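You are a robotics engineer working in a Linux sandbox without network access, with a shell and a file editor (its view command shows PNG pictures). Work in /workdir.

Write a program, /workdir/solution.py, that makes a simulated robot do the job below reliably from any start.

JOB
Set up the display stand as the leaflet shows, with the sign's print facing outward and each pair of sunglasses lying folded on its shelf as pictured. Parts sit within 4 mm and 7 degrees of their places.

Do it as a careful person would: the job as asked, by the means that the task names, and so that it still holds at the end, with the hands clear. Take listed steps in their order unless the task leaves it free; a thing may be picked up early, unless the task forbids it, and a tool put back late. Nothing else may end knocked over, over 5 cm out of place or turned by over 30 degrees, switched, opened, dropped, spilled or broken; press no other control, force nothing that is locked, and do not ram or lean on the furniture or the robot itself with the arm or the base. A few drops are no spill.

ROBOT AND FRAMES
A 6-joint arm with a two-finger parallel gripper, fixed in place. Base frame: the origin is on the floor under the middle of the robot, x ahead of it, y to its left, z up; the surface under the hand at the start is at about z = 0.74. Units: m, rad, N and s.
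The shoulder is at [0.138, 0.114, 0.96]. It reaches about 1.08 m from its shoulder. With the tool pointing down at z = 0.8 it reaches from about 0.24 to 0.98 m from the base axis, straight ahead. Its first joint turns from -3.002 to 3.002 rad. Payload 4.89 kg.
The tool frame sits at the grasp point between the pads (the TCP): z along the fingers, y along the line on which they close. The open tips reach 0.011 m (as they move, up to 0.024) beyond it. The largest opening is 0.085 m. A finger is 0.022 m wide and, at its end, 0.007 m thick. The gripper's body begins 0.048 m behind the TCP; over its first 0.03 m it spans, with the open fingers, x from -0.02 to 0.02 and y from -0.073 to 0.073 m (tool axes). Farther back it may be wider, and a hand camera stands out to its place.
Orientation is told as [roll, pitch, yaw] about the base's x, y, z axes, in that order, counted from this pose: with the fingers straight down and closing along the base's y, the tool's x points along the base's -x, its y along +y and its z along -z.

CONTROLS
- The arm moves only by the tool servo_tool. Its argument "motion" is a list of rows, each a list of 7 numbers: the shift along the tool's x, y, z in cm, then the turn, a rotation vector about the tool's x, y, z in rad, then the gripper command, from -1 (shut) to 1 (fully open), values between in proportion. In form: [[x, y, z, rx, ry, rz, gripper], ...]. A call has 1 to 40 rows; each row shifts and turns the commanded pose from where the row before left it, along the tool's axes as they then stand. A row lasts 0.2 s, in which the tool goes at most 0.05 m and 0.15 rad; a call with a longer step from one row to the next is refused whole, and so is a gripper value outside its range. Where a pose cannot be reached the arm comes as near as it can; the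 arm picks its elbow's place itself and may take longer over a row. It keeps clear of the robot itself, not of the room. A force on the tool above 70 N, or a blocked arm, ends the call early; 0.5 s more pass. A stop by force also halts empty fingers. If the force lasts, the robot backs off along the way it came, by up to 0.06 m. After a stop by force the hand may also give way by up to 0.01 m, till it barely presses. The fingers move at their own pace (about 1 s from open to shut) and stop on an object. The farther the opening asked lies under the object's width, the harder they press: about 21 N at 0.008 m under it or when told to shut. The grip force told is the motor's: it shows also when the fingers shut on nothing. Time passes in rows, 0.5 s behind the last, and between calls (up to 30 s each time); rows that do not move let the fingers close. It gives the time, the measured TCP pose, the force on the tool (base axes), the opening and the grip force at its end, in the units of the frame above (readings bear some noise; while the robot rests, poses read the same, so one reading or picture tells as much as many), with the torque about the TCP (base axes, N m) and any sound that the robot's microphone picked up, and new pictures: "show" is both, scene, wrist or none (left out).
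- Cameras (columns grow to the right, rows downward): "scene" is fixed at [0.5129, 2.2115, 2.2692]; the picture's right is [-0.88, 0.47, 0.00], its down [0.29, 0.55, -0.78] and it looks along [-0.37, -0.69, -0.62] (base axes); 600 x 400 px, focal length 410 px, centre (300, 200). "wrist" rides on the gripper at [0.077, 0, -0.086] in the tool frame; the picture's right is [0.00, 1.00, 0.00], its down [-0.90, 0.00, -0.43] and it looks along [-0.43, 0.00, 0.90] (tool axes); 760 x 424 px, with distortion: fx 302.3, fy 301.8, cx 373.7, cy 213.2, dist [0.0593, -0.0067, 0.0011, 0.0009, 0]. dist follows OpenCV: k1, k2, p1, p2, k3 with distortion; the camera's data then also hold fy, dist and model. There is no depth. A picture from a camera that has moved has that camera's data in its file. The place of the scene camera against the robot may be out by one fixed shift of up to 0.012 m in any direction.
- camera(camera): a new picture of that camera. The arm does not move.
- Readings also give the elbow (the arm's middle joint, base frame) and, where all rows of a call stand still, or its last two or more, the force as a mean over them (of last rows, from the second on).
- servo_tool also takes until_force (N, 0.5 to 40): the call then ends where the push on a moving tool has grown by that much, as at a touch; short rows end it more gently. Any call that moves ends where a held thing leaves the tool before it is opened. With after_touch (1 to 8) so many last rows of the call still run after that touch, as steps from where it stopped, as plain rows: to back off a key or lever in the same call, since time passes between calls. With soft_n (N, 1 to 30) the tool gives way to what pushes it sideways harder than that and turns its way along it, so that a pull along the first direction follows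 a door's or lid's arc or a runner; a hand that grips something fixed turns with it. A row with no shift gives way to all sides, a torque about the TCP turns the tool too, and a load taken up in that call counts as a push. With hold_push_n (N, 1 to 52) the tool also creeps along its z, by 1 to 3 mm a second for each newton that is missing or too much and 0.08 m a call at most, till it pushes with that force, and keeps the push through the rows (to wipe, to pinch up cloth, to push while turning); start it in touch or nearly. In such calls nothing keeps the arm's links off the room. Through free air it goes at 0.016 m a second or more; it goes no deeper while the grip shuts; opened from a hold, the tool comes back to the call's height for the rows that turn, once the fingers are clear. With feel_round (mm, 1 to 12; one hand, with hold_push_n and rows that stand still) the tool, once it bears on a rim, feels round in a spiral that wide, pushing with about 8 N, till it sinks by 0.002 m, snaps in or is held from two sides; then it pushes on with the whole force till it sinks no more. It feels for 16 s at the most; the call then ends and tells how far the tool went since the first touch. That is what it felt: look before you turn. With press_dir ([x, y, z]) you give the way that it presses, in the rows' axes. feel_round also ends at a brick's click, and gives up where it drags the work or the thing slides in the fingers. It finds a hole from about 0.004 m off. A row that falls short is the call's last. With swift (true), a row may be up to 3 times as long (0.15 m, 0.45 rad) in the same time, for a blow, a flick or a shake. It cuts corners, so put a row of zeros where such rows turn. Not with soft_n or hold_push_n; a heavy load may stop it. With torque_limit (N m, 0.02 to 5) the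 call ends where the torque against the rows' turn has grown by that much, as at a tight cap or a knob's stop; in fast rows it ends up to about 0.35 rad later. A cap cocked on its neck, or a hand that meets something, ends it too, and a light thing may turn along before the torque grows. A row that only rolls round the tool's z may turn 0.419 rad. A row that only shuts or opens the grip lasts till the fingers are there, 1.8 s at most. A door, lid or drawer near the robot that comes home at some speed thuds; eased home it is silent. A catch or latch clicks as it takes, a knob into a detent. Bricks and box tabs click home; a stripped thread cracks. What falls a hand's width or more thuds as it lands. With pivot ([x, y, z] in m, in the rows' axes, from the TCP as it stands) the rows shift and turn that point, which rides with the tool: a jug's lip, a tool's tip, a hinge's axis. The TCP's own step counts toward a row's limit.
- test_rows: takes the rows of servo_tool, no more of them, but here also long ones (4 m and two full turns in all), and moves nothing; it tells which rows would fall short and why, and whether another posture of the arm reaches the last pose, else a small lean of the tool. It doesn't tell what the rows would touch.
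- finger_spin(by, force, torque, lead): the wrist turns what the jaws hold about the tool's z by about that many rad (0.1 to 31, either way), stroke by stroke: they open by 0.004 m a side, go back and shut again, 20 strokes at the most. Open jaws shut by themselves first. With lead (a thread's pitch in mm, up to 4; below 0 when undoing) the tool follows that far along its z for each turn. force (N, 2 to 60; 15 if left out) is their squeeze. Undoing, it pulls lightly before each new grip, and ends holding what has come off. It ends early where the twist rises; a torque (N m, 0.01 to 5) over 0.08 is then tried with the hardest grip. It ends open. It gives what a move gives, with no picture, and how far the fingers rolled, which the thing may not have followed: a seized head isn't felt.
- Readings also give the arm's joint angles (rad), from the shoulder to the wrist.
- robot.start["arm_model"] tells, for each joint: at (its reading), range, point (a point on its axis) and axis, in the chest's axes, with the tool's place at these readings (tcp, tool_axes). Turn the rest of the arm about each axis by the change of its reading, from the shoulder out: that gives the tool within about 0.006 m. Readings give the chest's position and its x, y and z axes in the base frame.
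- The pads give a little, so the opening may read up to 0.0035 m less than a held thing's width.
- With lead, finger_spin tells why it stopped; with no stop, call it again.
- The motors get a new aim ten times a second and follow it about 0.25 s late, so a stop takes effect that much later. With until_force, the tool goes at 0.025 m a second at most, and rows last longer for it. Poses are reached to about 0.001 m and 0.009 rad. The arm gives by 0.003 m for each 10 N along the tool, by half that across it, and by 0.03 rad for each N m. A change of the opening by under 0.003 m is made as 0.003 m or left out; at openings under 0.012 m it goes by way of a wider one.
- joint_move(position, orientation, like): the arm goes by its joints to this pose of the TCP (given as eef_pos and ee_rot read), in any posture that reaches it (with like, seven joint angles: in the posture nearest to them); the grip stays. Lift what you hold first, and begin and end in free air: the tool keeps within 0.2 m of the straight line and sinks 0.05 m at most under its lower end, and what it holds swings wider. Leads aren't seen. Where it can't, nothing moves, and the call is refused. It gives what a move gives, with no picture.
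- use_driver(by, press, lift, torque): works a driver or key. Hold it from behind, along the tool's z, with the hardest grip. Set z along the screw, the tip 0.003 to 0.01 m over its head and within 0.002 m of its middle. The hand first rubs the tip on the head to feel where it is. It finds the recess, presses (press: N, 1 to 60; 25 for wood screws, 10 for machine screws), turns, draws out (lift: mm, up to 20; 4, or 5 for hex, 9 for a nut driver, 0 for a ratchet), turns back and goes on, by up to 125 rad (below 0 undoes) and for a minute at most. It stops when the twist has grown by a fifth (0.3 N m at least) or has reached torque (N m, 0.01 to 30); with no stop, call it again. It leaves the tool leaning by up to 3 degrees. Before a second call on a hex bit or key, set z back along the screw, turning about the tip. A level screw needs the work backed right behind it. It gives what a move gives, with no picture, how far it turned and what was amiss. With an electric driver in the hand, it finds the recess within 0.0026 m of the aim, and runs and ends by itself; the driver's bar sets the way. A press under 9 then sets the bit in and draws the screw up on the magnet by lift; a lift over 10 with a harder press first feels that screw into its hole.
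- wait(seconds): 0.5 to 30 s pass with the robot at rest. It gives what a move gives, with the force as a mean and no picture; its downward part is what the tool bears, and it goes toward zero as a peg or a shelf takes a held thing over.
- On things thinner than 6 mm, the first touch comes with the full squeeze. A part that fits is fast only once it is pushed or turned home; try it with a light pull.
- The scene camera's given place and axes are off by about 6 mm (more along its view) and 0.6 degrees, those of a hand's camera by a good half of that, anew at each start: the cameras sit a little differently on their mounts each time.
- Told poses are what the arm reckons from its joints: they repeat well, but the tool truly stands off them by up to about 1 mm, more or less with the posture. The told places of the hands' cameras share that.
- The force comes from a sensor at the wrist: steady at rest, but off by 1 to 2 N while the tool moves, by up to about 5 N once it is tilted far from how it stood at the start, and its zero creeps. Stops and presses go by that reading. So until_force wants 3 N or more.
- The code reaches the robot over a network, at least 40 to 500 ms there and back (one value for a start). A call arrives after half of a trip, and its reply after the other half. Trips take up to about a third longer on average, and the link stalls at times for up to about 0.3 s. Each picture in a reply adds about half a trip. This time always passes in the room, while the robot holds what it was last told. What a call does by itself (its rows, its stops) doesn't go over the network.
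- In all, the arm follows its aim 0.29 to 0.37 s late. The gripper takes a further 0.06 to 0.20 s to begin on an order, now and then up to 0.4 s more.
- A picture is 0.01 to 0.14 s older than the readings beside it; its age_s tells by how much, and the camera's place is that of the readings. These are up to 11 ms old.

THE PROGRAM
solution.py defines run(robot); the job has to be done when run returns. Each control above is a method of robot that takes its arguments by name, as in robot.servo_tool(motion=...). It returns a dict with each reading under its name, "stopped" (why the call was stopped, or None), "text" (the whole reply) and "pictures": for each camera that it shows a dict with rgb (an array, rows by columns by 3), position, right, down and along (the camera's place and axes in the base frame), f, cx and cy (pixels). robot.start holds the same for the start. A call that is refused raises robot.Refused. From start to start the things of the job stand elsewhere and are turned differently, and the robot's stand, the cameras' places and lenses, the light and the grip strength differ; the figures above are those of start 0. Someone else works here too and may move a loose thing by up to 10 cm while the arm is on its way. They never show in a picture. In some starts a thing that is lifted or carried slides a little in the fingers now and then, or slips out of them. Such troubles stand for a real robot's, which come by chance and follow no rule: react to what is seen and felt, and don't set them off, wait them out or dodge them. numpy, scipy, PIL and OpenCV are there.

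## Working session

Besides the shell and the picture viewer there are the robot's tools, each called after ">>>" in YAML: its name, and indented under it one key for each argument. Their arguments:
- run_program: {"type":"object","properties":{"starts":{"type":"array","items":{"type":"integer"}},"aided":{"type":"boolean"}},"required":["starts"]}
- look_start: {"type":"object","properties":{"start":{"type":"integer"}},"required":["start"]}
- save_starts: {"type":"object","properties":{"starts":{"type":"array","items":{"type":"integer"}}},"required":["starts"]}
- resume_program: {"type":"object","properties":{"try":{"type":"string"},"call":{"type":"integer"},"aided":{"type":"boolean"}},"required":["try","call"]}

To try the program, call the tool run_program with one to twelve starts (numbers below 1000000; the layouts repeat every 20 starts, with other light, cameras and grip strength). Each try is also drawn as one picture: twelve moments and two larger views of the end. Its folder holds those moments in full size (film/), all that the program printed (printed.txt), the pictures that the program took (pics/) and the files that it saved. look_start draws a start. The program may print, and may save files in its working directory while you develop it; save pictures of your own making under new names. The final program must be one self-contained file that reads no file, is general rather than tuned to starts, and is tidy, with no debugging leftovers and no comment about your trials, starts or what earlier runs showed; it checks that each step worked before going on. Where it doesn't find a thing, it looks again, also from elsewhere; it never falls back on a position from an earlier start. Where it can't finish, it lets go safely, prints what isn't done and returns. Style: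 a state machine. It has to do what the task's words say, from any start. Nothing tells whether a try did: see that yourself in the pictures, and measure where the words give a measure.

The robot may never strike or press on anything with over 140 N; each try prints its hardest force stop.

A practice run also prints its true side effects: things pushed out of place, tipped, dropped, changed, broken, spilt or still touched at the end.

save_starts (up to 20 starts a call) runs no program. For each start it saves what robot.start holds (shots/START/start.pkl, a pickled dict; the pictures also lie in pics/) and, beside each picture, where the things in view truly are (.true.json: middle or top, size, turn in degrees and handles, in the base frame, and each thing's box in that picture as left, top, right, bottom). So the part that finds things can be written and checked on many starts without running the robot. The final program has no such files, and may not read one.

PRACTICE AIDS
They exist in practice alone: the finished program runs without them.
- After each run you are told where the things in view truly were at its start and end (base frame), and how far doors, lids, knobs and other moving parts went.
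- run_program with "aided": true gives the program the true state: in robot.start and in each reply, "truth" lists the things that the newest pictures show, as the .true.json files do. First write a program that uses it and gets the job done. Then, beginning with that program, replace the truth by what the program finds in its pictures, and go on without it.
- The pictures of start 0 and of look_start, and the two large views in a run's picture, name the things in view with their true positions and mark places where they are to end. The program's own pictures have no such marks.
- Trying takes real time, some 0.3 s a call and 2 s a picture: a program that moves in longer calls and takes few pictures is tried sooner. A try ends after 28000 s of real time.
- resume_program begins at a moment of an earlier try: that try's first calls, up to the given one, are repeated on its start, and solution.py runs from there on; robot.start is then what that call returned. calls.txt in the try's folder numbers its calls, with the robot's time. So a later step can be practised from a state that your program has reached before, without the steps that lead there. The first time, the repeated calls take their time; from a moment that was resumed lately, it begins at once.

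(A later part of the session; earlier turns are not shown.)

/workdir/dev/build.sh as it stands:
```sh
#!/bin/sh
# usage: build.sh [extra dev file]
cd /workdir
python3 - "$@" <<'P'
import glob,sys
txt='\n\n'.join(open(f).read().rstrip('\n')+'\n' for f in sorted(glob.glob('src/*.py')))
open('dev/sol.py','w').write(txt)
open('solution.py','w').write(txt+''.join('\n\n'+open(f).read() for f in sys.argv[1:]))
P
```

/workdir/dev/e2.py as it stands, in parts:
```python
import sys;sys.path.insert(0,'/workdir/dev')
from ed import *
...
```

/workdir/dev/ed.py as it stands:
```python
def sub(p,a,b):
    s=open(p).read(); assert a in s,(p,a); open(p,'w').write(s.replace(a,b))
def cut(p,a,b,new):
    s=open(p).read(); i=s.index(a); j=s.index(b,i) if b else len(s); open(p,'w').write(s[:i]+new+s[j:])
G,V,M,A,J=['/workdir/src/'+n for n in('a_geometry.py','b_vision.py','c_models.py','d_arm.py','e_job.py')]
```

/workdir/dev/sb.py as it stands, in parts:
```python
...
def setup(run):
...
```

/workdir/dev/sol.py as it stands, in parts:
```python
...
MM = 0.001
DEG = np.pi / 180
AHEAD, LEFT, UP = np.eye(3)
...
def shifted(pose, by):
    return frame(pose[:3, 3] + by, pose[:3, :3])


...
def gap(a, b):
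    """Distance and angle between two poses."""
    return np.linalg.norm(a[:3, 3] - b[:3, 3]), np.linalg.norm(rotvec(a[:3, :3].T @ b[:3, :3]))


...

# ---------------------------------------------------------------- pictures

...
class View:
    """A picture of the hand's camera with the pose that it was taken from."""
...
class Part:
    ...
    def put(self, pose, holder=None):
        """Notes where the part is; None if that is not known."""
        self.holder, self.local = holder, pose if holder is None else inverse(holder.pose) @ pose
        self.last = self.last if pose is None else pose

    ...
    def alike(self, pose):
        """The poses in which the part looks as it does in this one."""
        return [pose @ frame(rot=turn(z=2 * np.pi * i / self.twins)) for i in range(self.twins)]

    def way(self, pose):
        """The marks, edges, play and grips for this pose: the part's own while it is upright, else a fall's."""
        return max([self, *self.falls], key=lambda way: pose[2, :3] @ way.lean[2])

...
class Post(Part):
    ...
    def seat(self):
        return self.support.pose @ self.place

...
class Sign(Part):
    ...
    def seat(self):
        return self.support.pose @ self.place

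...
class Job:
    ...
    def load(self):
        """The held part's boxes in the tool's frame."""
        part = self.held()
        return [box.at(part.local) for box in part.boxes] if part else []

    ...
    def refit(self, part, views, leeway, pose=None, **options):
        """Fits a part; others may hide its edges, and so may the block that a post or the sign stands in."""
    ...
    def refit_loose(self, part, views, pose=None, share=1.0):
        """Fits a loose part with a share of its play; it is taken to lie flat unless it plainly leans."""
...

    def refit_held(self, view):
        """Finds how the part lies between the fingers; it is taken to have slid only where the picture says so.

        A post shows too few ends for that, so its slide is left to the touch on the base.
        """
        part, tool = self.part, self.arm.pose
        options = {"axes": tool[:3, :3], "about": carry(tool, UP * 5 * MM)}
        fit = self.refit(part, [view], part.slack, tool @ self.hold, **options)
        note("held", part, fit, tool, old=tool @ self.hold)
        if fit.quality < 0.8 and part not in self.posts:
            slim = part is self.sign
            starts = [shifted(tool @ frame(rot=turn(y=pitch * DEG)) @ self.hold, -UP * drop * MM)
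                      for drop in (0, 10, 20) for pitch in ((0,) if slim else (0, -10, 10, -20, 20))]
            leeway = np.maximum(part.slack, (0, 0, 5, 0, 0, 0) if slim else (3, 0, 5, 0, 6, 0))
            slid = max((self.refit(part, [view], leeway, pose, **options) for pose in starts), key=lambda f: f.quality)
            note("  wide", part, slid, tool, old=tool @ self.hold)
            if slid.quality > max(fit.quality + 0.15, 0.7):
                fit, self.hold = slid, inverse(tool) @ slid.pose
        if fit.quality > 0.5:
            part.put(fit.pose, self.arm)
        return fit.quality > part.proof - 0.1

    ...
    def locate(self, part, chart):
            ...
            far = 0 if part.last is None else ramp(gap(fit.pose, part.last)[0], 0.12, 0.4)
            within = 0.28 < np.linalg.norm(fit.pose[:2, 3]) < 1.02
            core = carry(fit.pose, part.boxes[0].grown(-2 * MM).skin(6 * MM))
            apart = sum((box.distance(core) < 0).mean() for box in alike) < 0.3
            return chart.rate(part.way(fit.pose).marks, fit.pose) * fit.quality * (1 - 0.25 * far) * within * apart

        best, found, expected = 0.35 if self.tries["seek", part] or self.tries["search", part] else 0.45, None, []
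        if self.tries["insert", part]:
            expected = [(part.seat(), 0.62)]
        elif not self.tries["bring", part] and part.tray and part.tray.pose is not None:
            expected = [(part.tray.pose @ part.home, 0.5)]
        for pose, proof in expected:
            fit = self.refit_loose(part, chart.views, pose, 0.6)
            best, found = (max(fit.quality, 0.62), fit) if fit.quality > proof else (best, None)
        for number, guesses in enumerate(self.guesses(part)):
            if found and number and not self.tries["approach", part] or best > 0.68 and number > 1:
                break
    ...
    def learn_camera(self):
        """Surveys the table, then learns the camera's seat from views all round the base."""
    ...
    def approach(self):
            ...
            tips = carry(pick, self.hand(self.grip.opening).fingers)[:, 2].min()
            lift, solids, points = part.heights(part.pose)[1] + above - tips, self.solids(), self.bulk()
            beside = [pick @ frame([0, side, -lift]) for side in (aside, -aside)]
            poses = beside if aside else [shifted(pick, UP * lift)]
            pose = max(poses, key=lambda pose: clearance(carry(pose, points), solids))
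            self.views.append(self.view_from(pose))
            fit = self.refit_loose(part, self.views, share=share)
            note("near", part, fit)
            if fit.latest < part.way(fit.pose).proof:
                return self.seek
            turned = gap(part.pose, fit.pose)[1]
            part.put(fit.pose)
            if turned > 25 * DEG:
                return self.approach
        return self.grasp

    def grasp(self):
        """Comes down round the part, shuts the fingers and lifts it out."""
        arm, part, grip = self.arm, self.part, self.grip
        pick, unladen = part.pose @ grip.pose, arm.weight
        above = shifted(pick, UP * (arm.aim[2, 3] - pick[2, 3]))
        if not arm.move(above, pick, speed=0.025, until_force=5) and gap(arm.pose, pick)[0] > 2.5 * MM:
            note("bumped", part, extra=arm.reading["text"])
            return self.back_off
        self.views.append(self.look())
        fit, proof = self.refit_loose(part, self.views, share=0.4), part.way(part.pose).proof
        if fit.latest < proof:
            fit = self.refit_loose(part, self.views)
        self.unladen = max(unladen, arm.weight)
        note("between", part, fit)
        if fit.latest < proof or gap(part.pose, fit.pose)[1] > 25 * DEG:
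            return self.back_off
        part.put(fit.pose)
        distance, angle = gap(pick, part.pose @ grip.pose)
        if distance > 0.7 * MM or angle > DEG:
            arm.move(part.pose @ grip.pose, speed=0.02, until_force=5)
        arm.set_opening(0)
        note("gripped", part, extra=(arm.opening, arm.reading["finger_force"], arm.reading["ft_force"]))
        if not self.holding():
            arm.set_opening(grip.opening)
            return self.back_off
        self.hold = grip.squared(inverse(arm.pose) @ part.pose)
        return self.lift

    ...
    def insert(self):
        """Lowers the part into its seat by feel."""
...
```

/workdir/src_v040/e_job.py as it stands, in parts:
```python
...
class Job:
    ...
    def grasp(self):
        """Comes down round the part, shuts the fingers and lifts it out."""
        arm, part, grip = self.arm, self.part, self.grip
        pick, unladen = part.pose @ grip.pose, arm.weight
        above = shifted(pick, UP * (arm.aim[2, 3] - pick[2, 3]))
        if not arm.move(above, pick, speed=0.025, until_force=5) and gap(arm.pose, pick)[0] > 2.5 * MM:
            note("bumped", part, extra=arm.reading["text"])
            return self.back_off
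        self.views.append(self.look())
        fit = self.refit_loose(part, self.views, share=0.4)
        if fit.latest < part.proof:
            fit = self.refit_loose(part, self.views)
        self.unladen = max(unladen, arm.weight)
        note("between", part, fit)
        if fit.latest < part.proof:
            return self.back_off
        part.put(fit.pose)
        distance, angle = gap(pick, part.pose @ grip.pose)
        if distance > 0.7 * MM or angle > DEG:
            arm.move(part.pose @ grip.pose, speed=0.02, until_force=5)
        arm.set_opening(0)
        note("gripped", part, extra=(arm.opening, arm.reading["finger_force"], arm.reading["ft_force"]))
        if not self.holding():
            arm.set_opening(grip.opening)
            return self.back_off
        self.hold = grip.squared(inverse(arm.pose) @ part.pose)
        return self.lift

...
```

```bash
cd /workdir && grep -v "tr q\|tray q" runs/063_start200/log.txt | awk '$1>=108' | cut -c1-135 | head -90
```

```text
108 down       sign     (np.float64(0.5), [0.4, -0.1, 1.4], True)
111 stand      base     q0.95 s0.33 d[0.1 0.3 0.4] r[0. 0. 0.] E[ 0.7  0.3 -0.5] 0 t0 
111 placed     sign     q1.00 s0.60 d[-0.1 -0.3 -1.3] r[ 0.1  0.2 -0. ] E[-0.3 -0.  -1.8] 0 t0 
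120 found      sh-short  q0.81 s1.00 at [ 0.6446 -0.0904  0.757 ] yaw 43.8 E[-0.6  0.   1. ] -0 t0 merit 0.75 slant 0
120 found      sh-medium q0.67 s1.00 at [ 0.7016 -0.1505  0.7574] yaw 43.5 E[0.  0.6 1.4] -0 t0 merit 0.59 slant 0
120 plan       sh-short  None 0.5
123 near       sh-short  q1.00 s0.75 d[-0.1 -0.4 -1.1] r[ 0.   0.  -0.4] E[-0.9 -0.2 -0.2] -1 t0 
125 near       sh-short  q0.99 s1.00 d[-0.1  0.2  0.1] r[-0.  -0.   0.1] E[-0.9 -0.  -0.1] -1 t0 
127 between    sh-short  q0.95 s1.00 d[-0.   0.  -0.1] r[-0. -0.  0.] E[-0.9 -0.  -0.1] -0 t0 
128 gripped    sh-short  (0.0479, 28.2, [0.0, -0.2, 0.3])
131 held       sh-short  q0.93 s0.70 d[-0.1  0.1  0.6] r[-0.1 -0.5 -0.1] E[-0.9  0.5 -0.1] -0 t0 
133 held       sh-short  q1.00 s0.72 d[0.2 0.3 2.6] r[-0.1  0.3 -0. ] E[-1.3 -0.   0.3] 0 t0 
133 stand      base     q0.91 s0.17 d[0.3 0.2 0.1] r[ 0.   0.  -0.4] E[ 1.   0.2 -0.4] -0 t0 
135 down       sh-short  (np.float64(1.1), [0.9, -0.7, 1.6], True)
138 stand      base     q0.94 s0.30 d[-0.7 -0.1  0.2] r[ 0.  0. -0.] E[ 0.5  0.7 -0.2] -0 t0 
138 placed     sh-short  q0.82 s1.00 d[-0.5  1.5  2.1] r[-0.2  0.9  0.2] E[-0.9 -0.3  2. ] 0 t0 
138 plan       sh-medium None 0.5
141 near       sh-medium q0.94 s0.76 d[ 0.1 -0.4 -1.1] r[ 0.   0.  -0.1] E[-0.2  0.3  0.3] -1 t0 
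143 near       sh-medium q0.83 s1.00 d[-0.2  0.1 -0.3] r[-0.   0.   0.1] E[-0.3  0.5  0.1] -1 t0 
145 between    sh-medium q0.84 s1.00 d[ 0.1  0.  -0.2] r[-0.  -0.   0.1] E[-0.2  0.4 -0.1] -0 t0 
146 gripped    sh-medium (0.0479, 28.8, [-0.3, -0.3, 0.4])
149 held       sh-medium q1.00 s0.59 d[-0.2  0.1  0.2] r[-0.1 -0.1 -0.2] E[-0.5  0.8 -0.9] 1 t0 
151 held       sh-medium q0.97 s0.59 d[ 0.1  0.2 -0.3] r[-0.1  0.1 -0.1] E[-0.3 -0.3  0.6] -0 t0 
151 stand      base     q0.91 s0.21 d[ 0.3  0.3 -0.4] r[0.  0.  0.1] E[ 0.9  0.6 -0.5] -0 t0 
153 down       sh-medium (np.float64(1.4), [0.1, 0.5, 1.6], True)
156 stand      base     q0.89 s0.36 d[-0.3 -0.4  0.2] r[ 0.  0. -0.] E[ 0.4  0.6 -0.3] -0 t0 
156 placed     sh-medium q0.73 s1.00 d[-0.2 -0.2  2.4] r[-0.1  0.3  0.1] E[-0.2 -0.8  1.2] -0 t0 
165 found      sh-tall p q0.58 s0.96 at [ 0.7598 -0.2112  0.7599] yaw -136.1 E[0.3 0.8 3.8] -0 t0 merit 0.45 slant 11
165 plan       sh-tall p None 0.5
168 near       sh-tall p q0.67 s0.76 d[-0.7 -0.2  1.1] r[ 7.8  8.  -0.3] E[ 1.  -0.3  5. ] -0 t0 
170 near       sh-tall p q0.68 s1.00 d[-0.5  0.5 -4.8] r[ 0.   0.  -0.1] E[ 1.  -1.   0.2] -0 t0 
172 between    sh-tall p q0.64 s1.00 d[-0.  0.  0.] r[ 0. -0.  0.] E[ 1.  -1.   0.3] -0 t0 
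173 plan       sh-tall p None 1.8
175 near       sh-tall p q0.91 s0.65 d[-0.1 -0.1  0.1] r[ 0.  -0.   0.3] E[ 1.1 -1.   0.3] -0 t0 
177 near       sh-tall p q0.75 s0.77 d[-0.2  0.  -0.2] r[ 0.  0. -0.] E[ 1.2 -1.1  0.1] -0 t0 
179 between    sh-tall p q0.68 s0.77 d[ 0.   0.1 -0.1] r[ 0.  -0.  -0.1] E[ 1.2 -1.2  0. ] -0 t0 
180 plan       sh-tall p None 1.9
182 near       sh-tall p q0.50 s0.71 d[0.7 0.3 0.3] r[ 0.  -0.  -0.4] E[ 0.5 -0.9  0.5] -1 t0 
192 found      sh-tall p q0.62 s1.00 at [ 0.7589 -0.2109  0.7567] yaw 43.5 E[-0.8  0.9  0.7] -0 t0 merit 0.52 slant 0
192 plan       sh-tall p None 0.5
195 near       sh-tall p q0.48 s0.76 d[-0.5  0.1  0.3] r[ 0.  -0.  -0.1] E[-1.   1.3  0.9] -1 t0 
205 found      sh-tall p q0.59 s1.00 at [ 0.759  -0.2111  0.7567] yaw 43.5 E[-0.8  0.7  0.7] -0 t0 merit 0.48 slant 0
205 plan       sh-tall p None 0.5
208 near       sh-tall p q0.58 s0.76 d[-0.4  0.2  0.5] r[ 0.  -0.  -0.1] E[-1.   1.1  1.1] -1 t0 
218 found      sh-tall p q0.71 s1.00 at [ 0.7586 -0.2101  0.7566] yaw -136.4 E[ 0.4 -1.7  0.6] -0 t0 merit 0.62 slant 2
218 plan       sh-tall p None 0.5
221 near       sh-tall p q0.49 s0.75 d[ 0.1 -0.6 -0.1] r[-2.4 -0.7 -0.3] E[ 0.7 -1.1  0.6] -1 t0 
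231 found      sh-tall p q0.76 s1.00 at [ 0.7588 -0.2103  0.7573] yaw 43.5 E[-0.3  1.4  1.2] -0 t0 merit 0.64 slant 2
231 plan       sh-tall p None 0.5
234 near       sh-tall p q0.48 s0.76 d[-0.3 -0.6 -0.2] r[-1.7 -0.4 -0.2] E[-1.   1.1  1. ] -1 t0 
244 found      sh-tall p q0.67 s1.00 at [ 0.7584 -0.2102  0.7563] yaw 43.6 E[-0.6  1.7  0.3] -0 t0 merit 0.57 slant 2
244 plan       sh-tall p None 0.5
247 near       sh-tall p q0.49 s0.75 d[ 0.2 -0.8 -0.1] r[-2.5 -0.3 -0.3] E[-0.9  1.   0.2] -1 t0 
257 found      sh-tall p q0.70 s1.00 at [ 0.7584 -0.2103  0.7572] yaw 43.6 E[-0.6  1.7  1.2] -0 t0 merit 0.57 slant 2
257 plan       sh-tall p None 0.5
260 near       sh-tall p q0.47 s0.75 d[-0.1 -0.4  0.9] r[-2.1 -0.4 -0.2] E[-1.   1.4  2.1] -1 t0 
270 found      sh-tall p q0.54 s1.00 at [ 0.7591 -0.2115  0.7583] yaw -136.3 E[ 0.9 -0.   2.3] -0 t0 merit 0.43 slant 6
270 plan       sh-tall p None 0.5
273 near       sh-tall p q0.51 s0.75 d[-1.   0.9 -0.5] r[ 3.6  4.5 -0.1] E[ 1.  -1.6  1.8] -0 t0 
283 found      sh-tall p q0.71 s1.00 at [ 0.7585 -0.2103  0.757 ] yaw -136.3 E[ 0.6 -1.5  1. ] -0 t0 merit 0.59 slant 2
283 plan       sh-tall p None 0.5
286 near       sh-tall p q0.53 s0.75 d[-0.  -0.6 -0. ] r[-2.  -0.3 -0.3] E[ 1.1 -1.1  1. ] -1 t0 
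296 found      sh-tall p q0.67 s1.00 at [ 0.7583 -0.2103  0.7569] yaw 43.6 E[-0.7  1.7  0.9] -0 t0 merit 0.56 slant 2
296 plan       sh-tall p None 0.5
299 near       sh-tall p q0.49 s0.75 d[ 0.2 -0.3 -0.2] r[-1.9 -0.4 -0.2] E[-0.8  1.3  0.8] -1 t0 
309 found      sh-tall p q0.70 s1.00 at [ 0.7587 -0.2103  0.7572] yaw 43.7 E[-0.4  1.4  1.2] -0 t0 merit 0.60 slant 2
309 plan       sh-tall p None 0.5
312 near       sh-tall p q0.49 s0.75 d[-0.4 -0.5  0.9] r[-1.8 -0.1 -0.3] E[-1.1  1.3  2. ] -1 t0 
322 found      sh-tall p q0.62 s1.00 at [ 0.7592 -0.2112  0.7596] yaw -136.4 E[ 0.6 -0.1  3.7] -0 t0 merit 0.51 slant 5
322 plan       sh-tall p None 0.5
325 near       sh-tall p q0.46 s0.76 d[-1.3  1.1 -0.3] r[ 2.8  4.5 -0.1] E[ 0.9 -2.1  3.4] -1 t0 
335 found      sh-tall p q0.64 s1.00 at [ 0.7589 -0.2109  0.7575] yaw -136.2 E[ 0.6 -0.8  1.6] -0 t0 merit 0.52 slant 2
335 plan       sh-tall p None 0.5
338 near       sh-tall p q0.49 s0.75 d[-0.5 -0.1 -0.8] r[-0.3  1.7 -0.5] E[ 1.1 -1.   0.7] -1 t0 
```

```bash
cd /workdir && cat > dev/e3.py <<'E'
import sys;sys.path.insert(0,'/workdir/dev')
from ed import *
sub(J,'''    def refit_held(self, view):''','''    def confirmed(self, fit):
        """Whether the last picture bears out a fit of the part; less will do where it fell short time after time."""
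        return fit.latest >= self.part.way(fit.pose).proof * (1 - 0.08 * min(self.tries["faint", self.part], 4))

    def refit_held(self, view):''')
sub(J,'''            if fit.latest < part.way(fit.pose).proof:
                return self.seek
''','''            if not self.confirmed(fit):
                self.tries["faint", part] += 1
                return self.seek
''')
sub(J,'''        fit, proof = self.refit_loose(part, self.views, share=0.4), part.way(part.pose).proof
        if fit.latest < proof:
''','''        fit = self.refit_loose(part, self.views, share=0.4)
        if not self.confirmed(fit):
''')
sub(J,'''        if fit.latest < proof or gap(part.pose, fit.pose)[1] > 25 * DEG:
            return self.back_off
''','''        if not self.confirmed(fit) or gap(part.pose, fit.pose)[1] > 25 * DEG:
            self.tries["faint", part] += 1
            return self.back_off
''')
E
python3 dev/e3.py; dev/build.sh dev/harness.py
```

```text
(no output)
```

>>> run_program:
  starts: [200]
  aided: true

```text
start 200: the program ran to its end; ended at 1257 s after 467 calls; force stops 0; side effects: none; picture: runs/064_start200/film.png
truly, at the start (base frame, m): walnut display base middle [0.514, -0.316, 0.754], turned 52.0 degrees; short brass post middle [0.736, -0.004, 0.77], turned -136.0 degrees; white display shelf middle [0.645, -0.09, 0.756], turned -136.0 degrees; yellow sunglasses middle [0.393, -0.578, 0.763], turned -131.0 degrees; medium brass post middle [0.793, -0.064, 0.787], turned -136.0 degrees; white display shelf middle [0.702, -0.151, 0.756], turned -136.0 degrees; teal sunglasses middle [0.332, -0.523, 0.765], turned -131.0 degrees; tall brass post middle [0.85, -0.125, 0.805], turned -136.0 degrees; white display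 shelf middle [0.76, -0.211, 0.756], turned -136.0 degrees; pink sunglasses middle [0.269, -0.468, 0.763], turned -131.0 degrees; black name sign middle [0.251, -0.615, 0.776], turned 139.0 degrees; post tray middle [0.724, -0.13, 0.751], turned -136.0 degrees
truly, at the end (base frame, m): walnut display base middle [0.514, -0.315, 0.754], turned 52.0 degrees; white display shelf middle [0.545, -0.268, 0.829], turned 52.0 degrees; tall brass post middle [0.434, -0.323, 0.808], turned -128.0 degrees; white display shelf middle [0.434, -0.323, 0.864], turned 52.0 degrees; black name sign middle [0.603, -0.301, 0.779], turned 52.0 degrees; sample tray middle [0.312, -0.546, 0.749], turned -131.0 degrees
truly, parts that move: pink sunglasses inner arm turns from 0 (shut) to 86 (open) degrees: -0 at the start, -0 to 0.1 on the way, -0 at the end; teal sunglasses inner arm turns from 0 (shut) to 86 (open) degrees: -0 at the start, -0 to 0.3 on the way, -0 at the end; yellow sunglasses outer arm turns from 0 (shut) to 86 (open) degrees: 0.7 at the start, 0.6 to 1.2 on the way, 0.7 at the end; teal sunglasses outer arm turns from 0 (shut) to 86 (open) degrees: -0 at the start, -0 to 0.3 on the way, -0 at the end; pink sunglasses outer arm turns from 0 (shut) to 86 (open) degrees: 0.7 at the start, 0.7 to 0.7 on the way, 0.7 at the end; brown sample box right lid wing turns from 90 (shut) to 0 (open) degrees: 0 at the start, 0 to 0 on the way, 0 at the end; brown sample box right side turns from 90 (shut) to 0 (open) degrees: 0 at the start, 0 to 0 on the way, 0 at the end; yellow sunglasses inner arm turns from 0 (shut) to 86 (open) degrees: -0 at the start, -0 to 0.1 on the way, -0 at the end
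Not done: pink sunglasses
```

```bash
cd /workdir && grep -v "tr q\|tray q" runs/064_start200/log.txt | awk '$1>=156' | cut -c1-135 | head -90
```

```text
156 stand      base     q0.89 s0.36 d[-0.  -0.1  0.2] r[0. 0. 0.] E[ 0.2  1.  -0.2] 0 t0 
156 placed     sh-medium q0.71 s1.00 d[-0.1  0.1  3.4] r[-0.1  0.6 -0.2] E[-0.6 -0.3  1.9] -0 t0 
166 stand      base     q0.67 s0.62 d[-0.1 -0.1  0.2] r[0.  0.  0.1] E[ 0.1  1.  -0. ] 0 t0 
166 found      sh-medium q0.66 s1.00 at [ 0.5446 -0.2677  0.8301] yaw 52.1 E[-0.   0.5  1.1] 0 t0 merit 0.66 slant 0
166 plan       sh-tall p None 0.5
169 near       sh-tall p q0.50 s0.76 d[-0.2 -0.2  0.3] r[-0. -0. -0.] E[-0.8  1.3  1.5] -1 t0 
179 found      sh-tall p q0.64 s1.00 at [ 0.759  -0.2108  0.7583] yaw 43.5 E[-0.5  0.8  2.4] -0 t0 merit 0.49 slant 1
179 plan       sh-tall p None 0.5
182 near       sh-tall p q0.48 s0.76 d[-0.4  0.5 -0.7] r[ 0.   1.4 -0.1] E[-0.5  1.5  1.7] -1 t0 
192 found      sh-tall p q0.64 s1.00 at [ 0.7586 -0.2101  0.7569] yaw -136.4 E[ 0.4 -1.6  0.9] -0 t0 merit 0.53 slant 2
192 plan       sh-tall p None 0.5
195 near       sh-tall p q0.48 s0.76 d[-0.1 -0.7 -0.2] r[-1.8  0.2 -0.2] E[ 0.9 -1.1  0.7] -1 t0 
205 found      sh-tall p q0.60 s1.00 at [ 0.759  -0.211   0.7578] yaw -136.4 E[ 0.7 -0.6  1.8] -0 t0 merit 0.47 slant 3
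205 plan       sh-tall p None 0.5
208 near       sh-tall p q0.50 s0.76 d[-0.4  0.4 -0.6] r[ 0.9  2.4 -0.1] E[ 0.8 -1.3  1.2] -1 t0 
210 near       sh-tall p q0.58 s1.00 d[ 0.2  0.1 -1. ] r[0. 0. 0.] E[ 0.6 -1.2  0.2] -1 t0 
212 between    sh-tall p q0.64 s1.00 d[-0.   0.1 -0.1] r[ 0.  -0.   0.1] E[ 0.6 -1.3  0.1] -0 t0 
213 gripped    sh-tall p (0.0479, 28.6, [-0.1, -0.2, 0.7])
216 held       sh-tall p q0.88 s0.59 d[ 0.   0.3 -0. ] r[-0.   0.   0.1] E[ 0.2 -0.7 -0.1] -0 t0 
218 held       sh-tall p q0.90 s0.62 d[0.1 0.6 0.3] r[-0.1 -0.1  0.1] E[ 0.1 -0.5 -0.7] 0 t0 
218 stand      base     q0.71 s0.17 d[-1.3  0.7 -0.2] r[0.  0.  0.4] E[-0.1  2.4 -0.2] 1 t0 
220 down       sh-tall p (np.float64(1.2), [0.2, -0.3, 1.7], True)
223 stand      base     q0.87 s0.22 d[ 1.4 -0.7  0.1] r[ 0.   0.  -0.3] E[ 0.2  0.9 -0.1] 0 t0 
223 placed     sh-tall p q0.76 s1.00 d[ 0.8 -0.2  2.6] r[-0.4 -0.3  0.3] E[0.2 0.  1.5] -0 t0 
223 plan       yellow su None 0.6
226 near       yellow su q1.00 s0.66 d[-1.6  1.8 -1.4] r[-4.8 -2.9 -0.9] E[ 0.3 -1.6 -3.8] 0 t1 
228 near       yellow su q0.79 s1.00 d[ 1.8 -0.4  3.1] r[-0.  -0.  -0.1] E[-0.5 -0.  -0.6] 0 t1 
230 between    yellow su q0.80 s1.00 d[ 0.1 -0.1  0.2] r[-0.  0.  0.] E[-0.6  0.1 -0.4] 0 t1 
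231 gripped    yellow su (0.0413, 29.0, [0.4, -0.3, 0.4])
234 held       yellow su q0.98 s0.69 d[-0.2  0.6  0.1] r[-1.5 -0.6 -0.1] E[-0.3 -0.1 -0.7] 0 t1 
236 held       yellow su q0.93 s0.64 d[-0.9  0.6  0.5] r[-4.  -0.9  0. ] E[ 1.1  0.6 -0.8] 0 t3 
236 stand      base     q0.95 s0.14 d[-0.3 -0.3 -0.8] r[ 0.   0.  -0.3] E[-0.2  1.  -0.9] -0 t0 
238 down       yellow su (np.float64(-0.6), [0.3, 0.2, 0.5], False)
241 stand      base     q0.83 s0.31 d[-0.7  0.3 -0.1] r[0.  0.  0.3] E[-0.3  1.7 -1. ] 0 t0 
241 placed     yellow su q0.88 s1.00 d[-2.  -1.  -2.2] r[3.4 1.6 0. ] E[-0.5  1.  -1.3] -1 t1 
251 stand      base     q0.80 s0.55 d[ 0.7 -0.2  0.3] r[ 0.   0.  -0.1] E[-0.1  1.  -0.7] 0 t0 
251 found      yellow su q0.92 s1.00 at [ 0.5214 -0.394   0.8186] yaw 52.4 E[-0.4  0.4 -1.5] -1 t1 merit 0.92 slant 5
251 plan       yellow su None 0.8
254 near       yellow su q1.00 s0.67 d[-0.9  1.9 -1.7] r[-2.4 -4.6  0.2] E[ 0.6  2.4 -3.1] -0 t1 
256 near       yellow su q0.76 s1.00 d[ 0.2 -1.   1.9] r[-0.  -0.   0.6] E[-0.1  1.6 -1.2] 0 t1 
258 between    yellow su q0.75 s1.00 d[ 0.  -0.1  0.5] r[-0. -0. -0.] E[-0.2  1.5 -0.8] 0 t1 
259 gripped    yellow su (0.0413, 28.7, [-0.1, -0.1, 0.6])
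262 held       yellow su q0.91 s0.67 d[-0.6 -0.1 -0.2] r[-1.7 -1.3  1. ] E[ 0.3  1.  -0.4] 0 t1 
264 held       yellow su q0.88 s0.67 d[-0.7 -0.1 -0. ] r[-1.4 -1.5  1. ] E[ 0.9  1.  -0.9] 0 t2 
264 stand      base     q0.92 s0.14 d[-0.   0.3 -0.4] r[ 0.   0.  -0.3] E[ 0.1  1.2 -1.1] -0 t0 
266 down       yellow su (np.float64(-0.1), [0.1, 0.0, 0.2], False)
269 stand      base     q0.76 s0.31 d[-0.6 -0.4  0.2] r[0.  0.  0.4] E[-0.6  1.4 -0.9] 0 t0 
269 placed     yellow su q0.83 s1.00 d[-1.3 -0.3 -3.1] r[ 4.   1.2 -0.6] E[ 0.5  0.5 -2. ] -0 t1 
279 stand      base     q0.81 s0.55 d[0.6 0.2 0.2] r[ 0.   0.  -0.1] E[-0.1  1.  -0.6] 0 t0 
279 found      yellow su q0.91 s1.00 at [ 0.5211 -0.3933  0.8186] yaw 51.9 E[ 0.6  0.2 -1.4] -0 t1 merit 0.91 slant 5
279 plan       yellow su None 0.8
282 near       yellow su q0.98 s0.69 d[-0.5  1.8 -2.1] r[-2.8 -4.7  0.1] E[ 1.7  1.9 -3.4] -0 t1 
284 near       yellow su q0.75 s1.00 d[ 0.2 -1.   1.9] r[-0.  -0.   0.6] E[ 1.1  1.1 -1.5] 1 t1 
286 between    yellow su q0.74 s1.00 d[ 0.  -0.1  0.4] r[-0.  -0.  -0.3] E[ 1.   1.  -1.1] 0 t1 
287 gripped    yellow su (0.0413, 28.9, [-0.4, 0.2, 0.9])
290 held       yellow su q0.90 s0.64 d[-0.4 -0.3 -0.4] r[-1.1 -1.5  1.2] E[ 0.6  0.4 -0.1] -1 t1 
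292 held       yellow su q0.90 s0.66 d[-0.5 -0.2 -0.3] r[-1.2 -1.5  1.2] E[ 0.7  1.2 -0.8] 0 t2 
292 stand      base     q0.90 s0.14 d[-0.1  0.1 -0.3] r[ 0.   0.  -0.2] E[-0.1  1.2 -0.9] 0 t0 
294 down       yellow su (np.float64(-0.4), [0.4, -0.2, 0.4], False)
297 stand      base     q0.81 s0.32 d[-0.   0.  -0.1] r[0.  0.  0.3] E[-0.1  1.2 -1. ] 0 t0 
297 placed     yellow su q0.89 s1.00 d[-1.5 -0.1 -2.2] r[ 3.3  1.3 -0.3] E[ 0.9  0.7 -1.2] -0 t1 
297 plan       teal sung None 0.8
300 near       teal sung q0.98 s0.66 d[ 0.2  0.5 -0.9] r[ 0.  -0.  -0.9] E[-0.2 -0.5 -1.6] -1 t0 
302 near       teal sung q0.95 s1.00 d[-0.6  0.   1.1] r[-0.  -0.   0.3] E[ 0.2 -1.  -0.6] -0 t0 
304 between    teal sung q0.92 s1.00 d[-0.  -0.1  0.1] r[0.  0.  0.1] E[ 0.3 -1.  -0.4] -0 t0 
305 gripped    teal sung (0.0403, 28.7, [-0.1, 0.1, 0.7])
308 held       teal sung q0.89 s0.56 d[ 0.2 -0.6 -0.6] r[ 1.2 -0.2 -0.6] E[ 0.3 -0.6  0.4] 0 t0 
310 held       teal sung q0.77 s0.61 d[ 0.1 -0.9 -0.1] r[ 1.3 -0.3 -0.4] E[0.6 0.4 0.4] 0 t1 
310   wide     teal sung q0.85 s0.61 d[-1.  -0.9  1.1] r[ 1.4 -1.7 -0.3] E[-0.4  0.4 -0.8] -0 t1 
310 stand      base     q0.98 s0.15 d[0.5 0.2 0.3] r[ 0.   0.  -0.3] E[ 0.4  1.  -0.7] -0 t0 
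312 down       teal sung (np.float64(-0.5), [-0.1, -0.3, 0.4], False)
315 stand      base     q0.80 s0.33 d[ 0.2 -0.2 -0.1] r[0.  0.  0.3] E[ 0.3  0.8 -0.7] 0 t0 
315 placed     teal sung q1.00 s1.00 d[-0.  -0.3 -1.5] r[ 1.6 -0.1 -0.1] E[-0.7  0.4 -1.1] 0 t0 
332 found      pink sung q0.72 s1.00 at [ 0.2687 -0.4676  0.7615] yaw -130.9 E[-0.1 -0.5 -1.5] 0 t1 merit 0.60 slant 0
332 plan       pink sung None 0.7
335 near       pink sung q0.95 s0.66 d[ 1.2  0.3 -1.6] r[ 0.  -0.  -0.5] E[-1.1  0.3 -3. ] -0 t1 
337 near       pink sung q0.81 s1.00 d[-1.1 -0.1  1.3] r[-0. -0. -0.] E[-0.3 -0.4 -1.8] -0 t1 
339 between    pink sung q0.75 s1.00 d[-0.3  0.   0.1] r[0.  0.  0.3] E[-0.2 -0.7 -1.7] -0 t1 
340 gripped    pink sung (0.0413, 28.7, [-0.2, -0.2, 0.4])
343 held       pink sung q0.91 s0.70 d[ 0.2  0.3 -1.8] r[ 3.  -2.3 -0.1] E[-0.2 -0.8  0.1] -0 t1 
345 held       pink sung q0.80 s0.70 d[0.4 1.  0.1] r[ 1.8  0.8 -1.2] E[-0.5  0.1 -1.4] 1 t3 
345 stand      base     q0.85 s0.27 d[-0.4  0.1  0.2] r[ 0.  0. -0.] E[ 0.2  1.2 -0.6] 0 t0 
347 down       pink sung (np.float64(-0.5), [0.0, -0.2, 0.4], False)
350 stand      base     q0.87 s0.36 d[0.3 0.2 0.1] r[ 0.   0.  -0.2] E[ 0.4  1.1 -0.5] 0 t0 
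350 placed     pink sung q0.75 s1.00 d[-0.   0.1 -3.5] r[ 4.  -0.4 -0.7] E[ 0.3 -0.1 -2.3] 0 t1 
360 stand      base     q0.72 s0.47 d[-0.2 -0.  -0. ] r[0.  0.  0.1] E[ 0.3  1.2 -0.5] 0 t0 
390 stand      base     q0.76 s0.54 d[ 0.1 -0.2 -0.1] r[0. 0. 0.] E[ 0.2  1.  -0.6] 0 t0 
420 stand      base     q0.73 s0.54 d[-0.3  0.1 -0.1] r[ 0.  0. -0.] E[ 0.1  1.3 -0.7] 0 t0 
450 stand      base     q0.75 s0.54 d[ 0.1 -0.2 -0. ] r[ 0.  0. -0.] E[ 0.   1.1 -0.7] 0 t0 
```

```bash
cd /workdir; grep -n "def confirmed" -A3 src/e_job.py; grep -n "def seated" -A7 src/e_job.py; cat > dev/t.py <<'E'
import sys;sys.path.insert(0,'/workdir/dev')
import pickle,numpy as np
from replay import *
import sol as S
S.note=lambda *a,**k:None
start,REC=pickle.load(open('/workdir/runs/064_start200/rec.pkl','rb'))[:2]
reps,tr=pickle.load(open('/workdir/dev/sv/056_start200.pkl','rb'))
from sb import setup
import sb
sb.S.note=lambda *a,**k:None
job,reps,tr=setup('056_start200');S=sb.S
job.take_stock=lambda c:None
job.learn_camera()
for p in job.parts: p.put(p.seat(),job.base)
pink=job.glasses[2]
for n in (360,390,420,450):
    views=[S.View(job.arm.camera,r) for _,_,r in REC[:n] if 'wrist' in (r.get('pictures') or {})][-4:]
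    print(n,[(p.name[:5],round(job.refit_loose(p,views,p.seat(),0.6).quality,2),round(job.refit(p,views,(2,2,.1,.1,.1,2),p.seat()).quality,2)) for p in job.shelves+job.glasses])
E
python3 dev/t.py; python3 dev/rec.py 064_start200 0.8 2 350 354 356 360
```

```text
273:    def confirmed(self, fit):
274-        """Whether the last picture bears out a fit of the part; less will do where it fell short time after time."""
275-        return fit.latest >= self.part.way(fit.pose).proof * (1 - 0.08 * min(self.tries["faint", self.part], 4))
276-
89:    def seated(self, part, slack=1.0):
90-        """Whether a part lies in its place."""
91-        if part.pose is None or part.support is not self.base and part.support.holder is not self.base:
92-            return False
93-        gaps = [gap(part.pose, seat) for seat in part.alike(part.seat())]
94-        return any(distance < 3 * MM * slack and angle < 5 * DEG * slack for distance, angle in gaps)
95-
96-    # ------------------------------------------------------------ planning and moving
360 [('shelf', np.float64(0.86), np.float64(0.83)), ('shelf', np.float64(0.56), np.float64(0.56)), ('shelf', np.float64(0.77), np.float64(0.76)), ('yello', np.float64(0.83), np.float64(0.48)), ('teal ', np.float64(0.92), np.float64(0.9)), ('pink ', np.float64(0.63), np.float64(0.43))]
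390 [('shelf', np.float64(0.85), np.float64(0.75)), ('shelf', np.float64(0.84), np.float64(0.84)), ('shelf', np.float64(0.77), np.float64(0.78)), ('yello', np.float64(0.78), np.float64(0.56)), ('teal ', np.float64(0.99), np.float64(0.83)), ('pink ', np.float64(0.57), np.float64(0.4))]
420 [('shelf', np.float64(0.83), np.float64(0.87)), ('shelf', np.float64(0.84), np.float64(0.83)), ('shelf', np.float64(0.82), np.float64(0.82)), ('yello', np.float64(0.79), np.float64(0.54)), ('teal ', np.float64(0.99), np.float64(0.78)), ('pink ', np.float64(0.62), np.float64(0.43))]
450 [('shelf', np.float64(0.84), np.float64(0.72)), ('shelf', np.float64(0.87), np.float64(0.86)), ('shelf', np.float64(0.76), np.float64(0.75)), ('yello', np.float64(0.76), np.float64(0.56)), ('teal ', np.float64(0.99), np.float64(0.85)), ('pink ', np.float64(0.62), np.float64(0.46))]
```

View /workdir/dev/a.png

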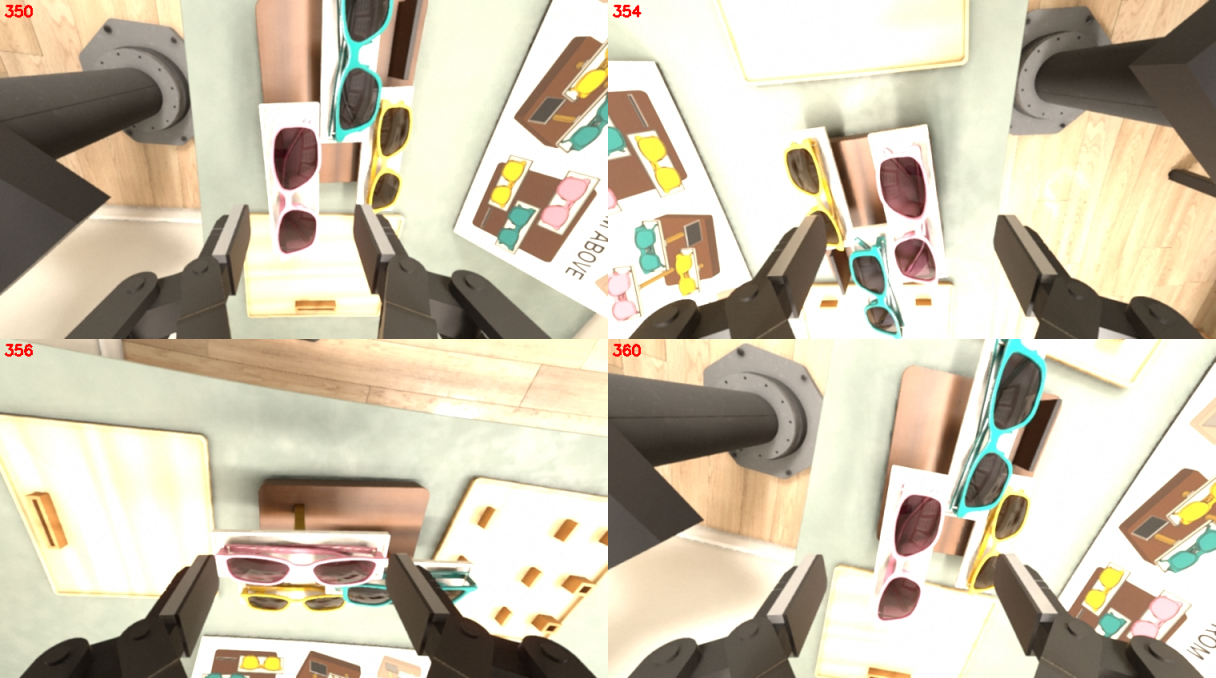

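```bash
cd /workdir && cat > dev/e4.py <<'E'
import sys;sys.path.insert(0,'/workdir/dev')
from ed import *
sub(J,'''        """Whether a part lies in its place."""
''','''        """Whether a part lies in its place. It cannot lie lower, but glare can make it seem to."""
''')
sub(J,'''        gaps = [gap(part.pose, seat) for seat in part.alike(part.seat())]
        return any''','''        sunk = np.clip((part.seat() - part.pose)[2, 3], 0, 3 * MM)
        gaps = [gap(shifted(part.pose, UP * sunk), seat) for seat in part.alike(part.seat())]
        return any''')
sub(J,"expected = [(part.seat(), 0.62)]",'expected = [(part.seat(), 0.62 - 0.04 * min(self.tries["search", part], 4))]')
E
python3 dev/e4.py; dev/build.sh dev/harness.py
```

```text
(no output)
```

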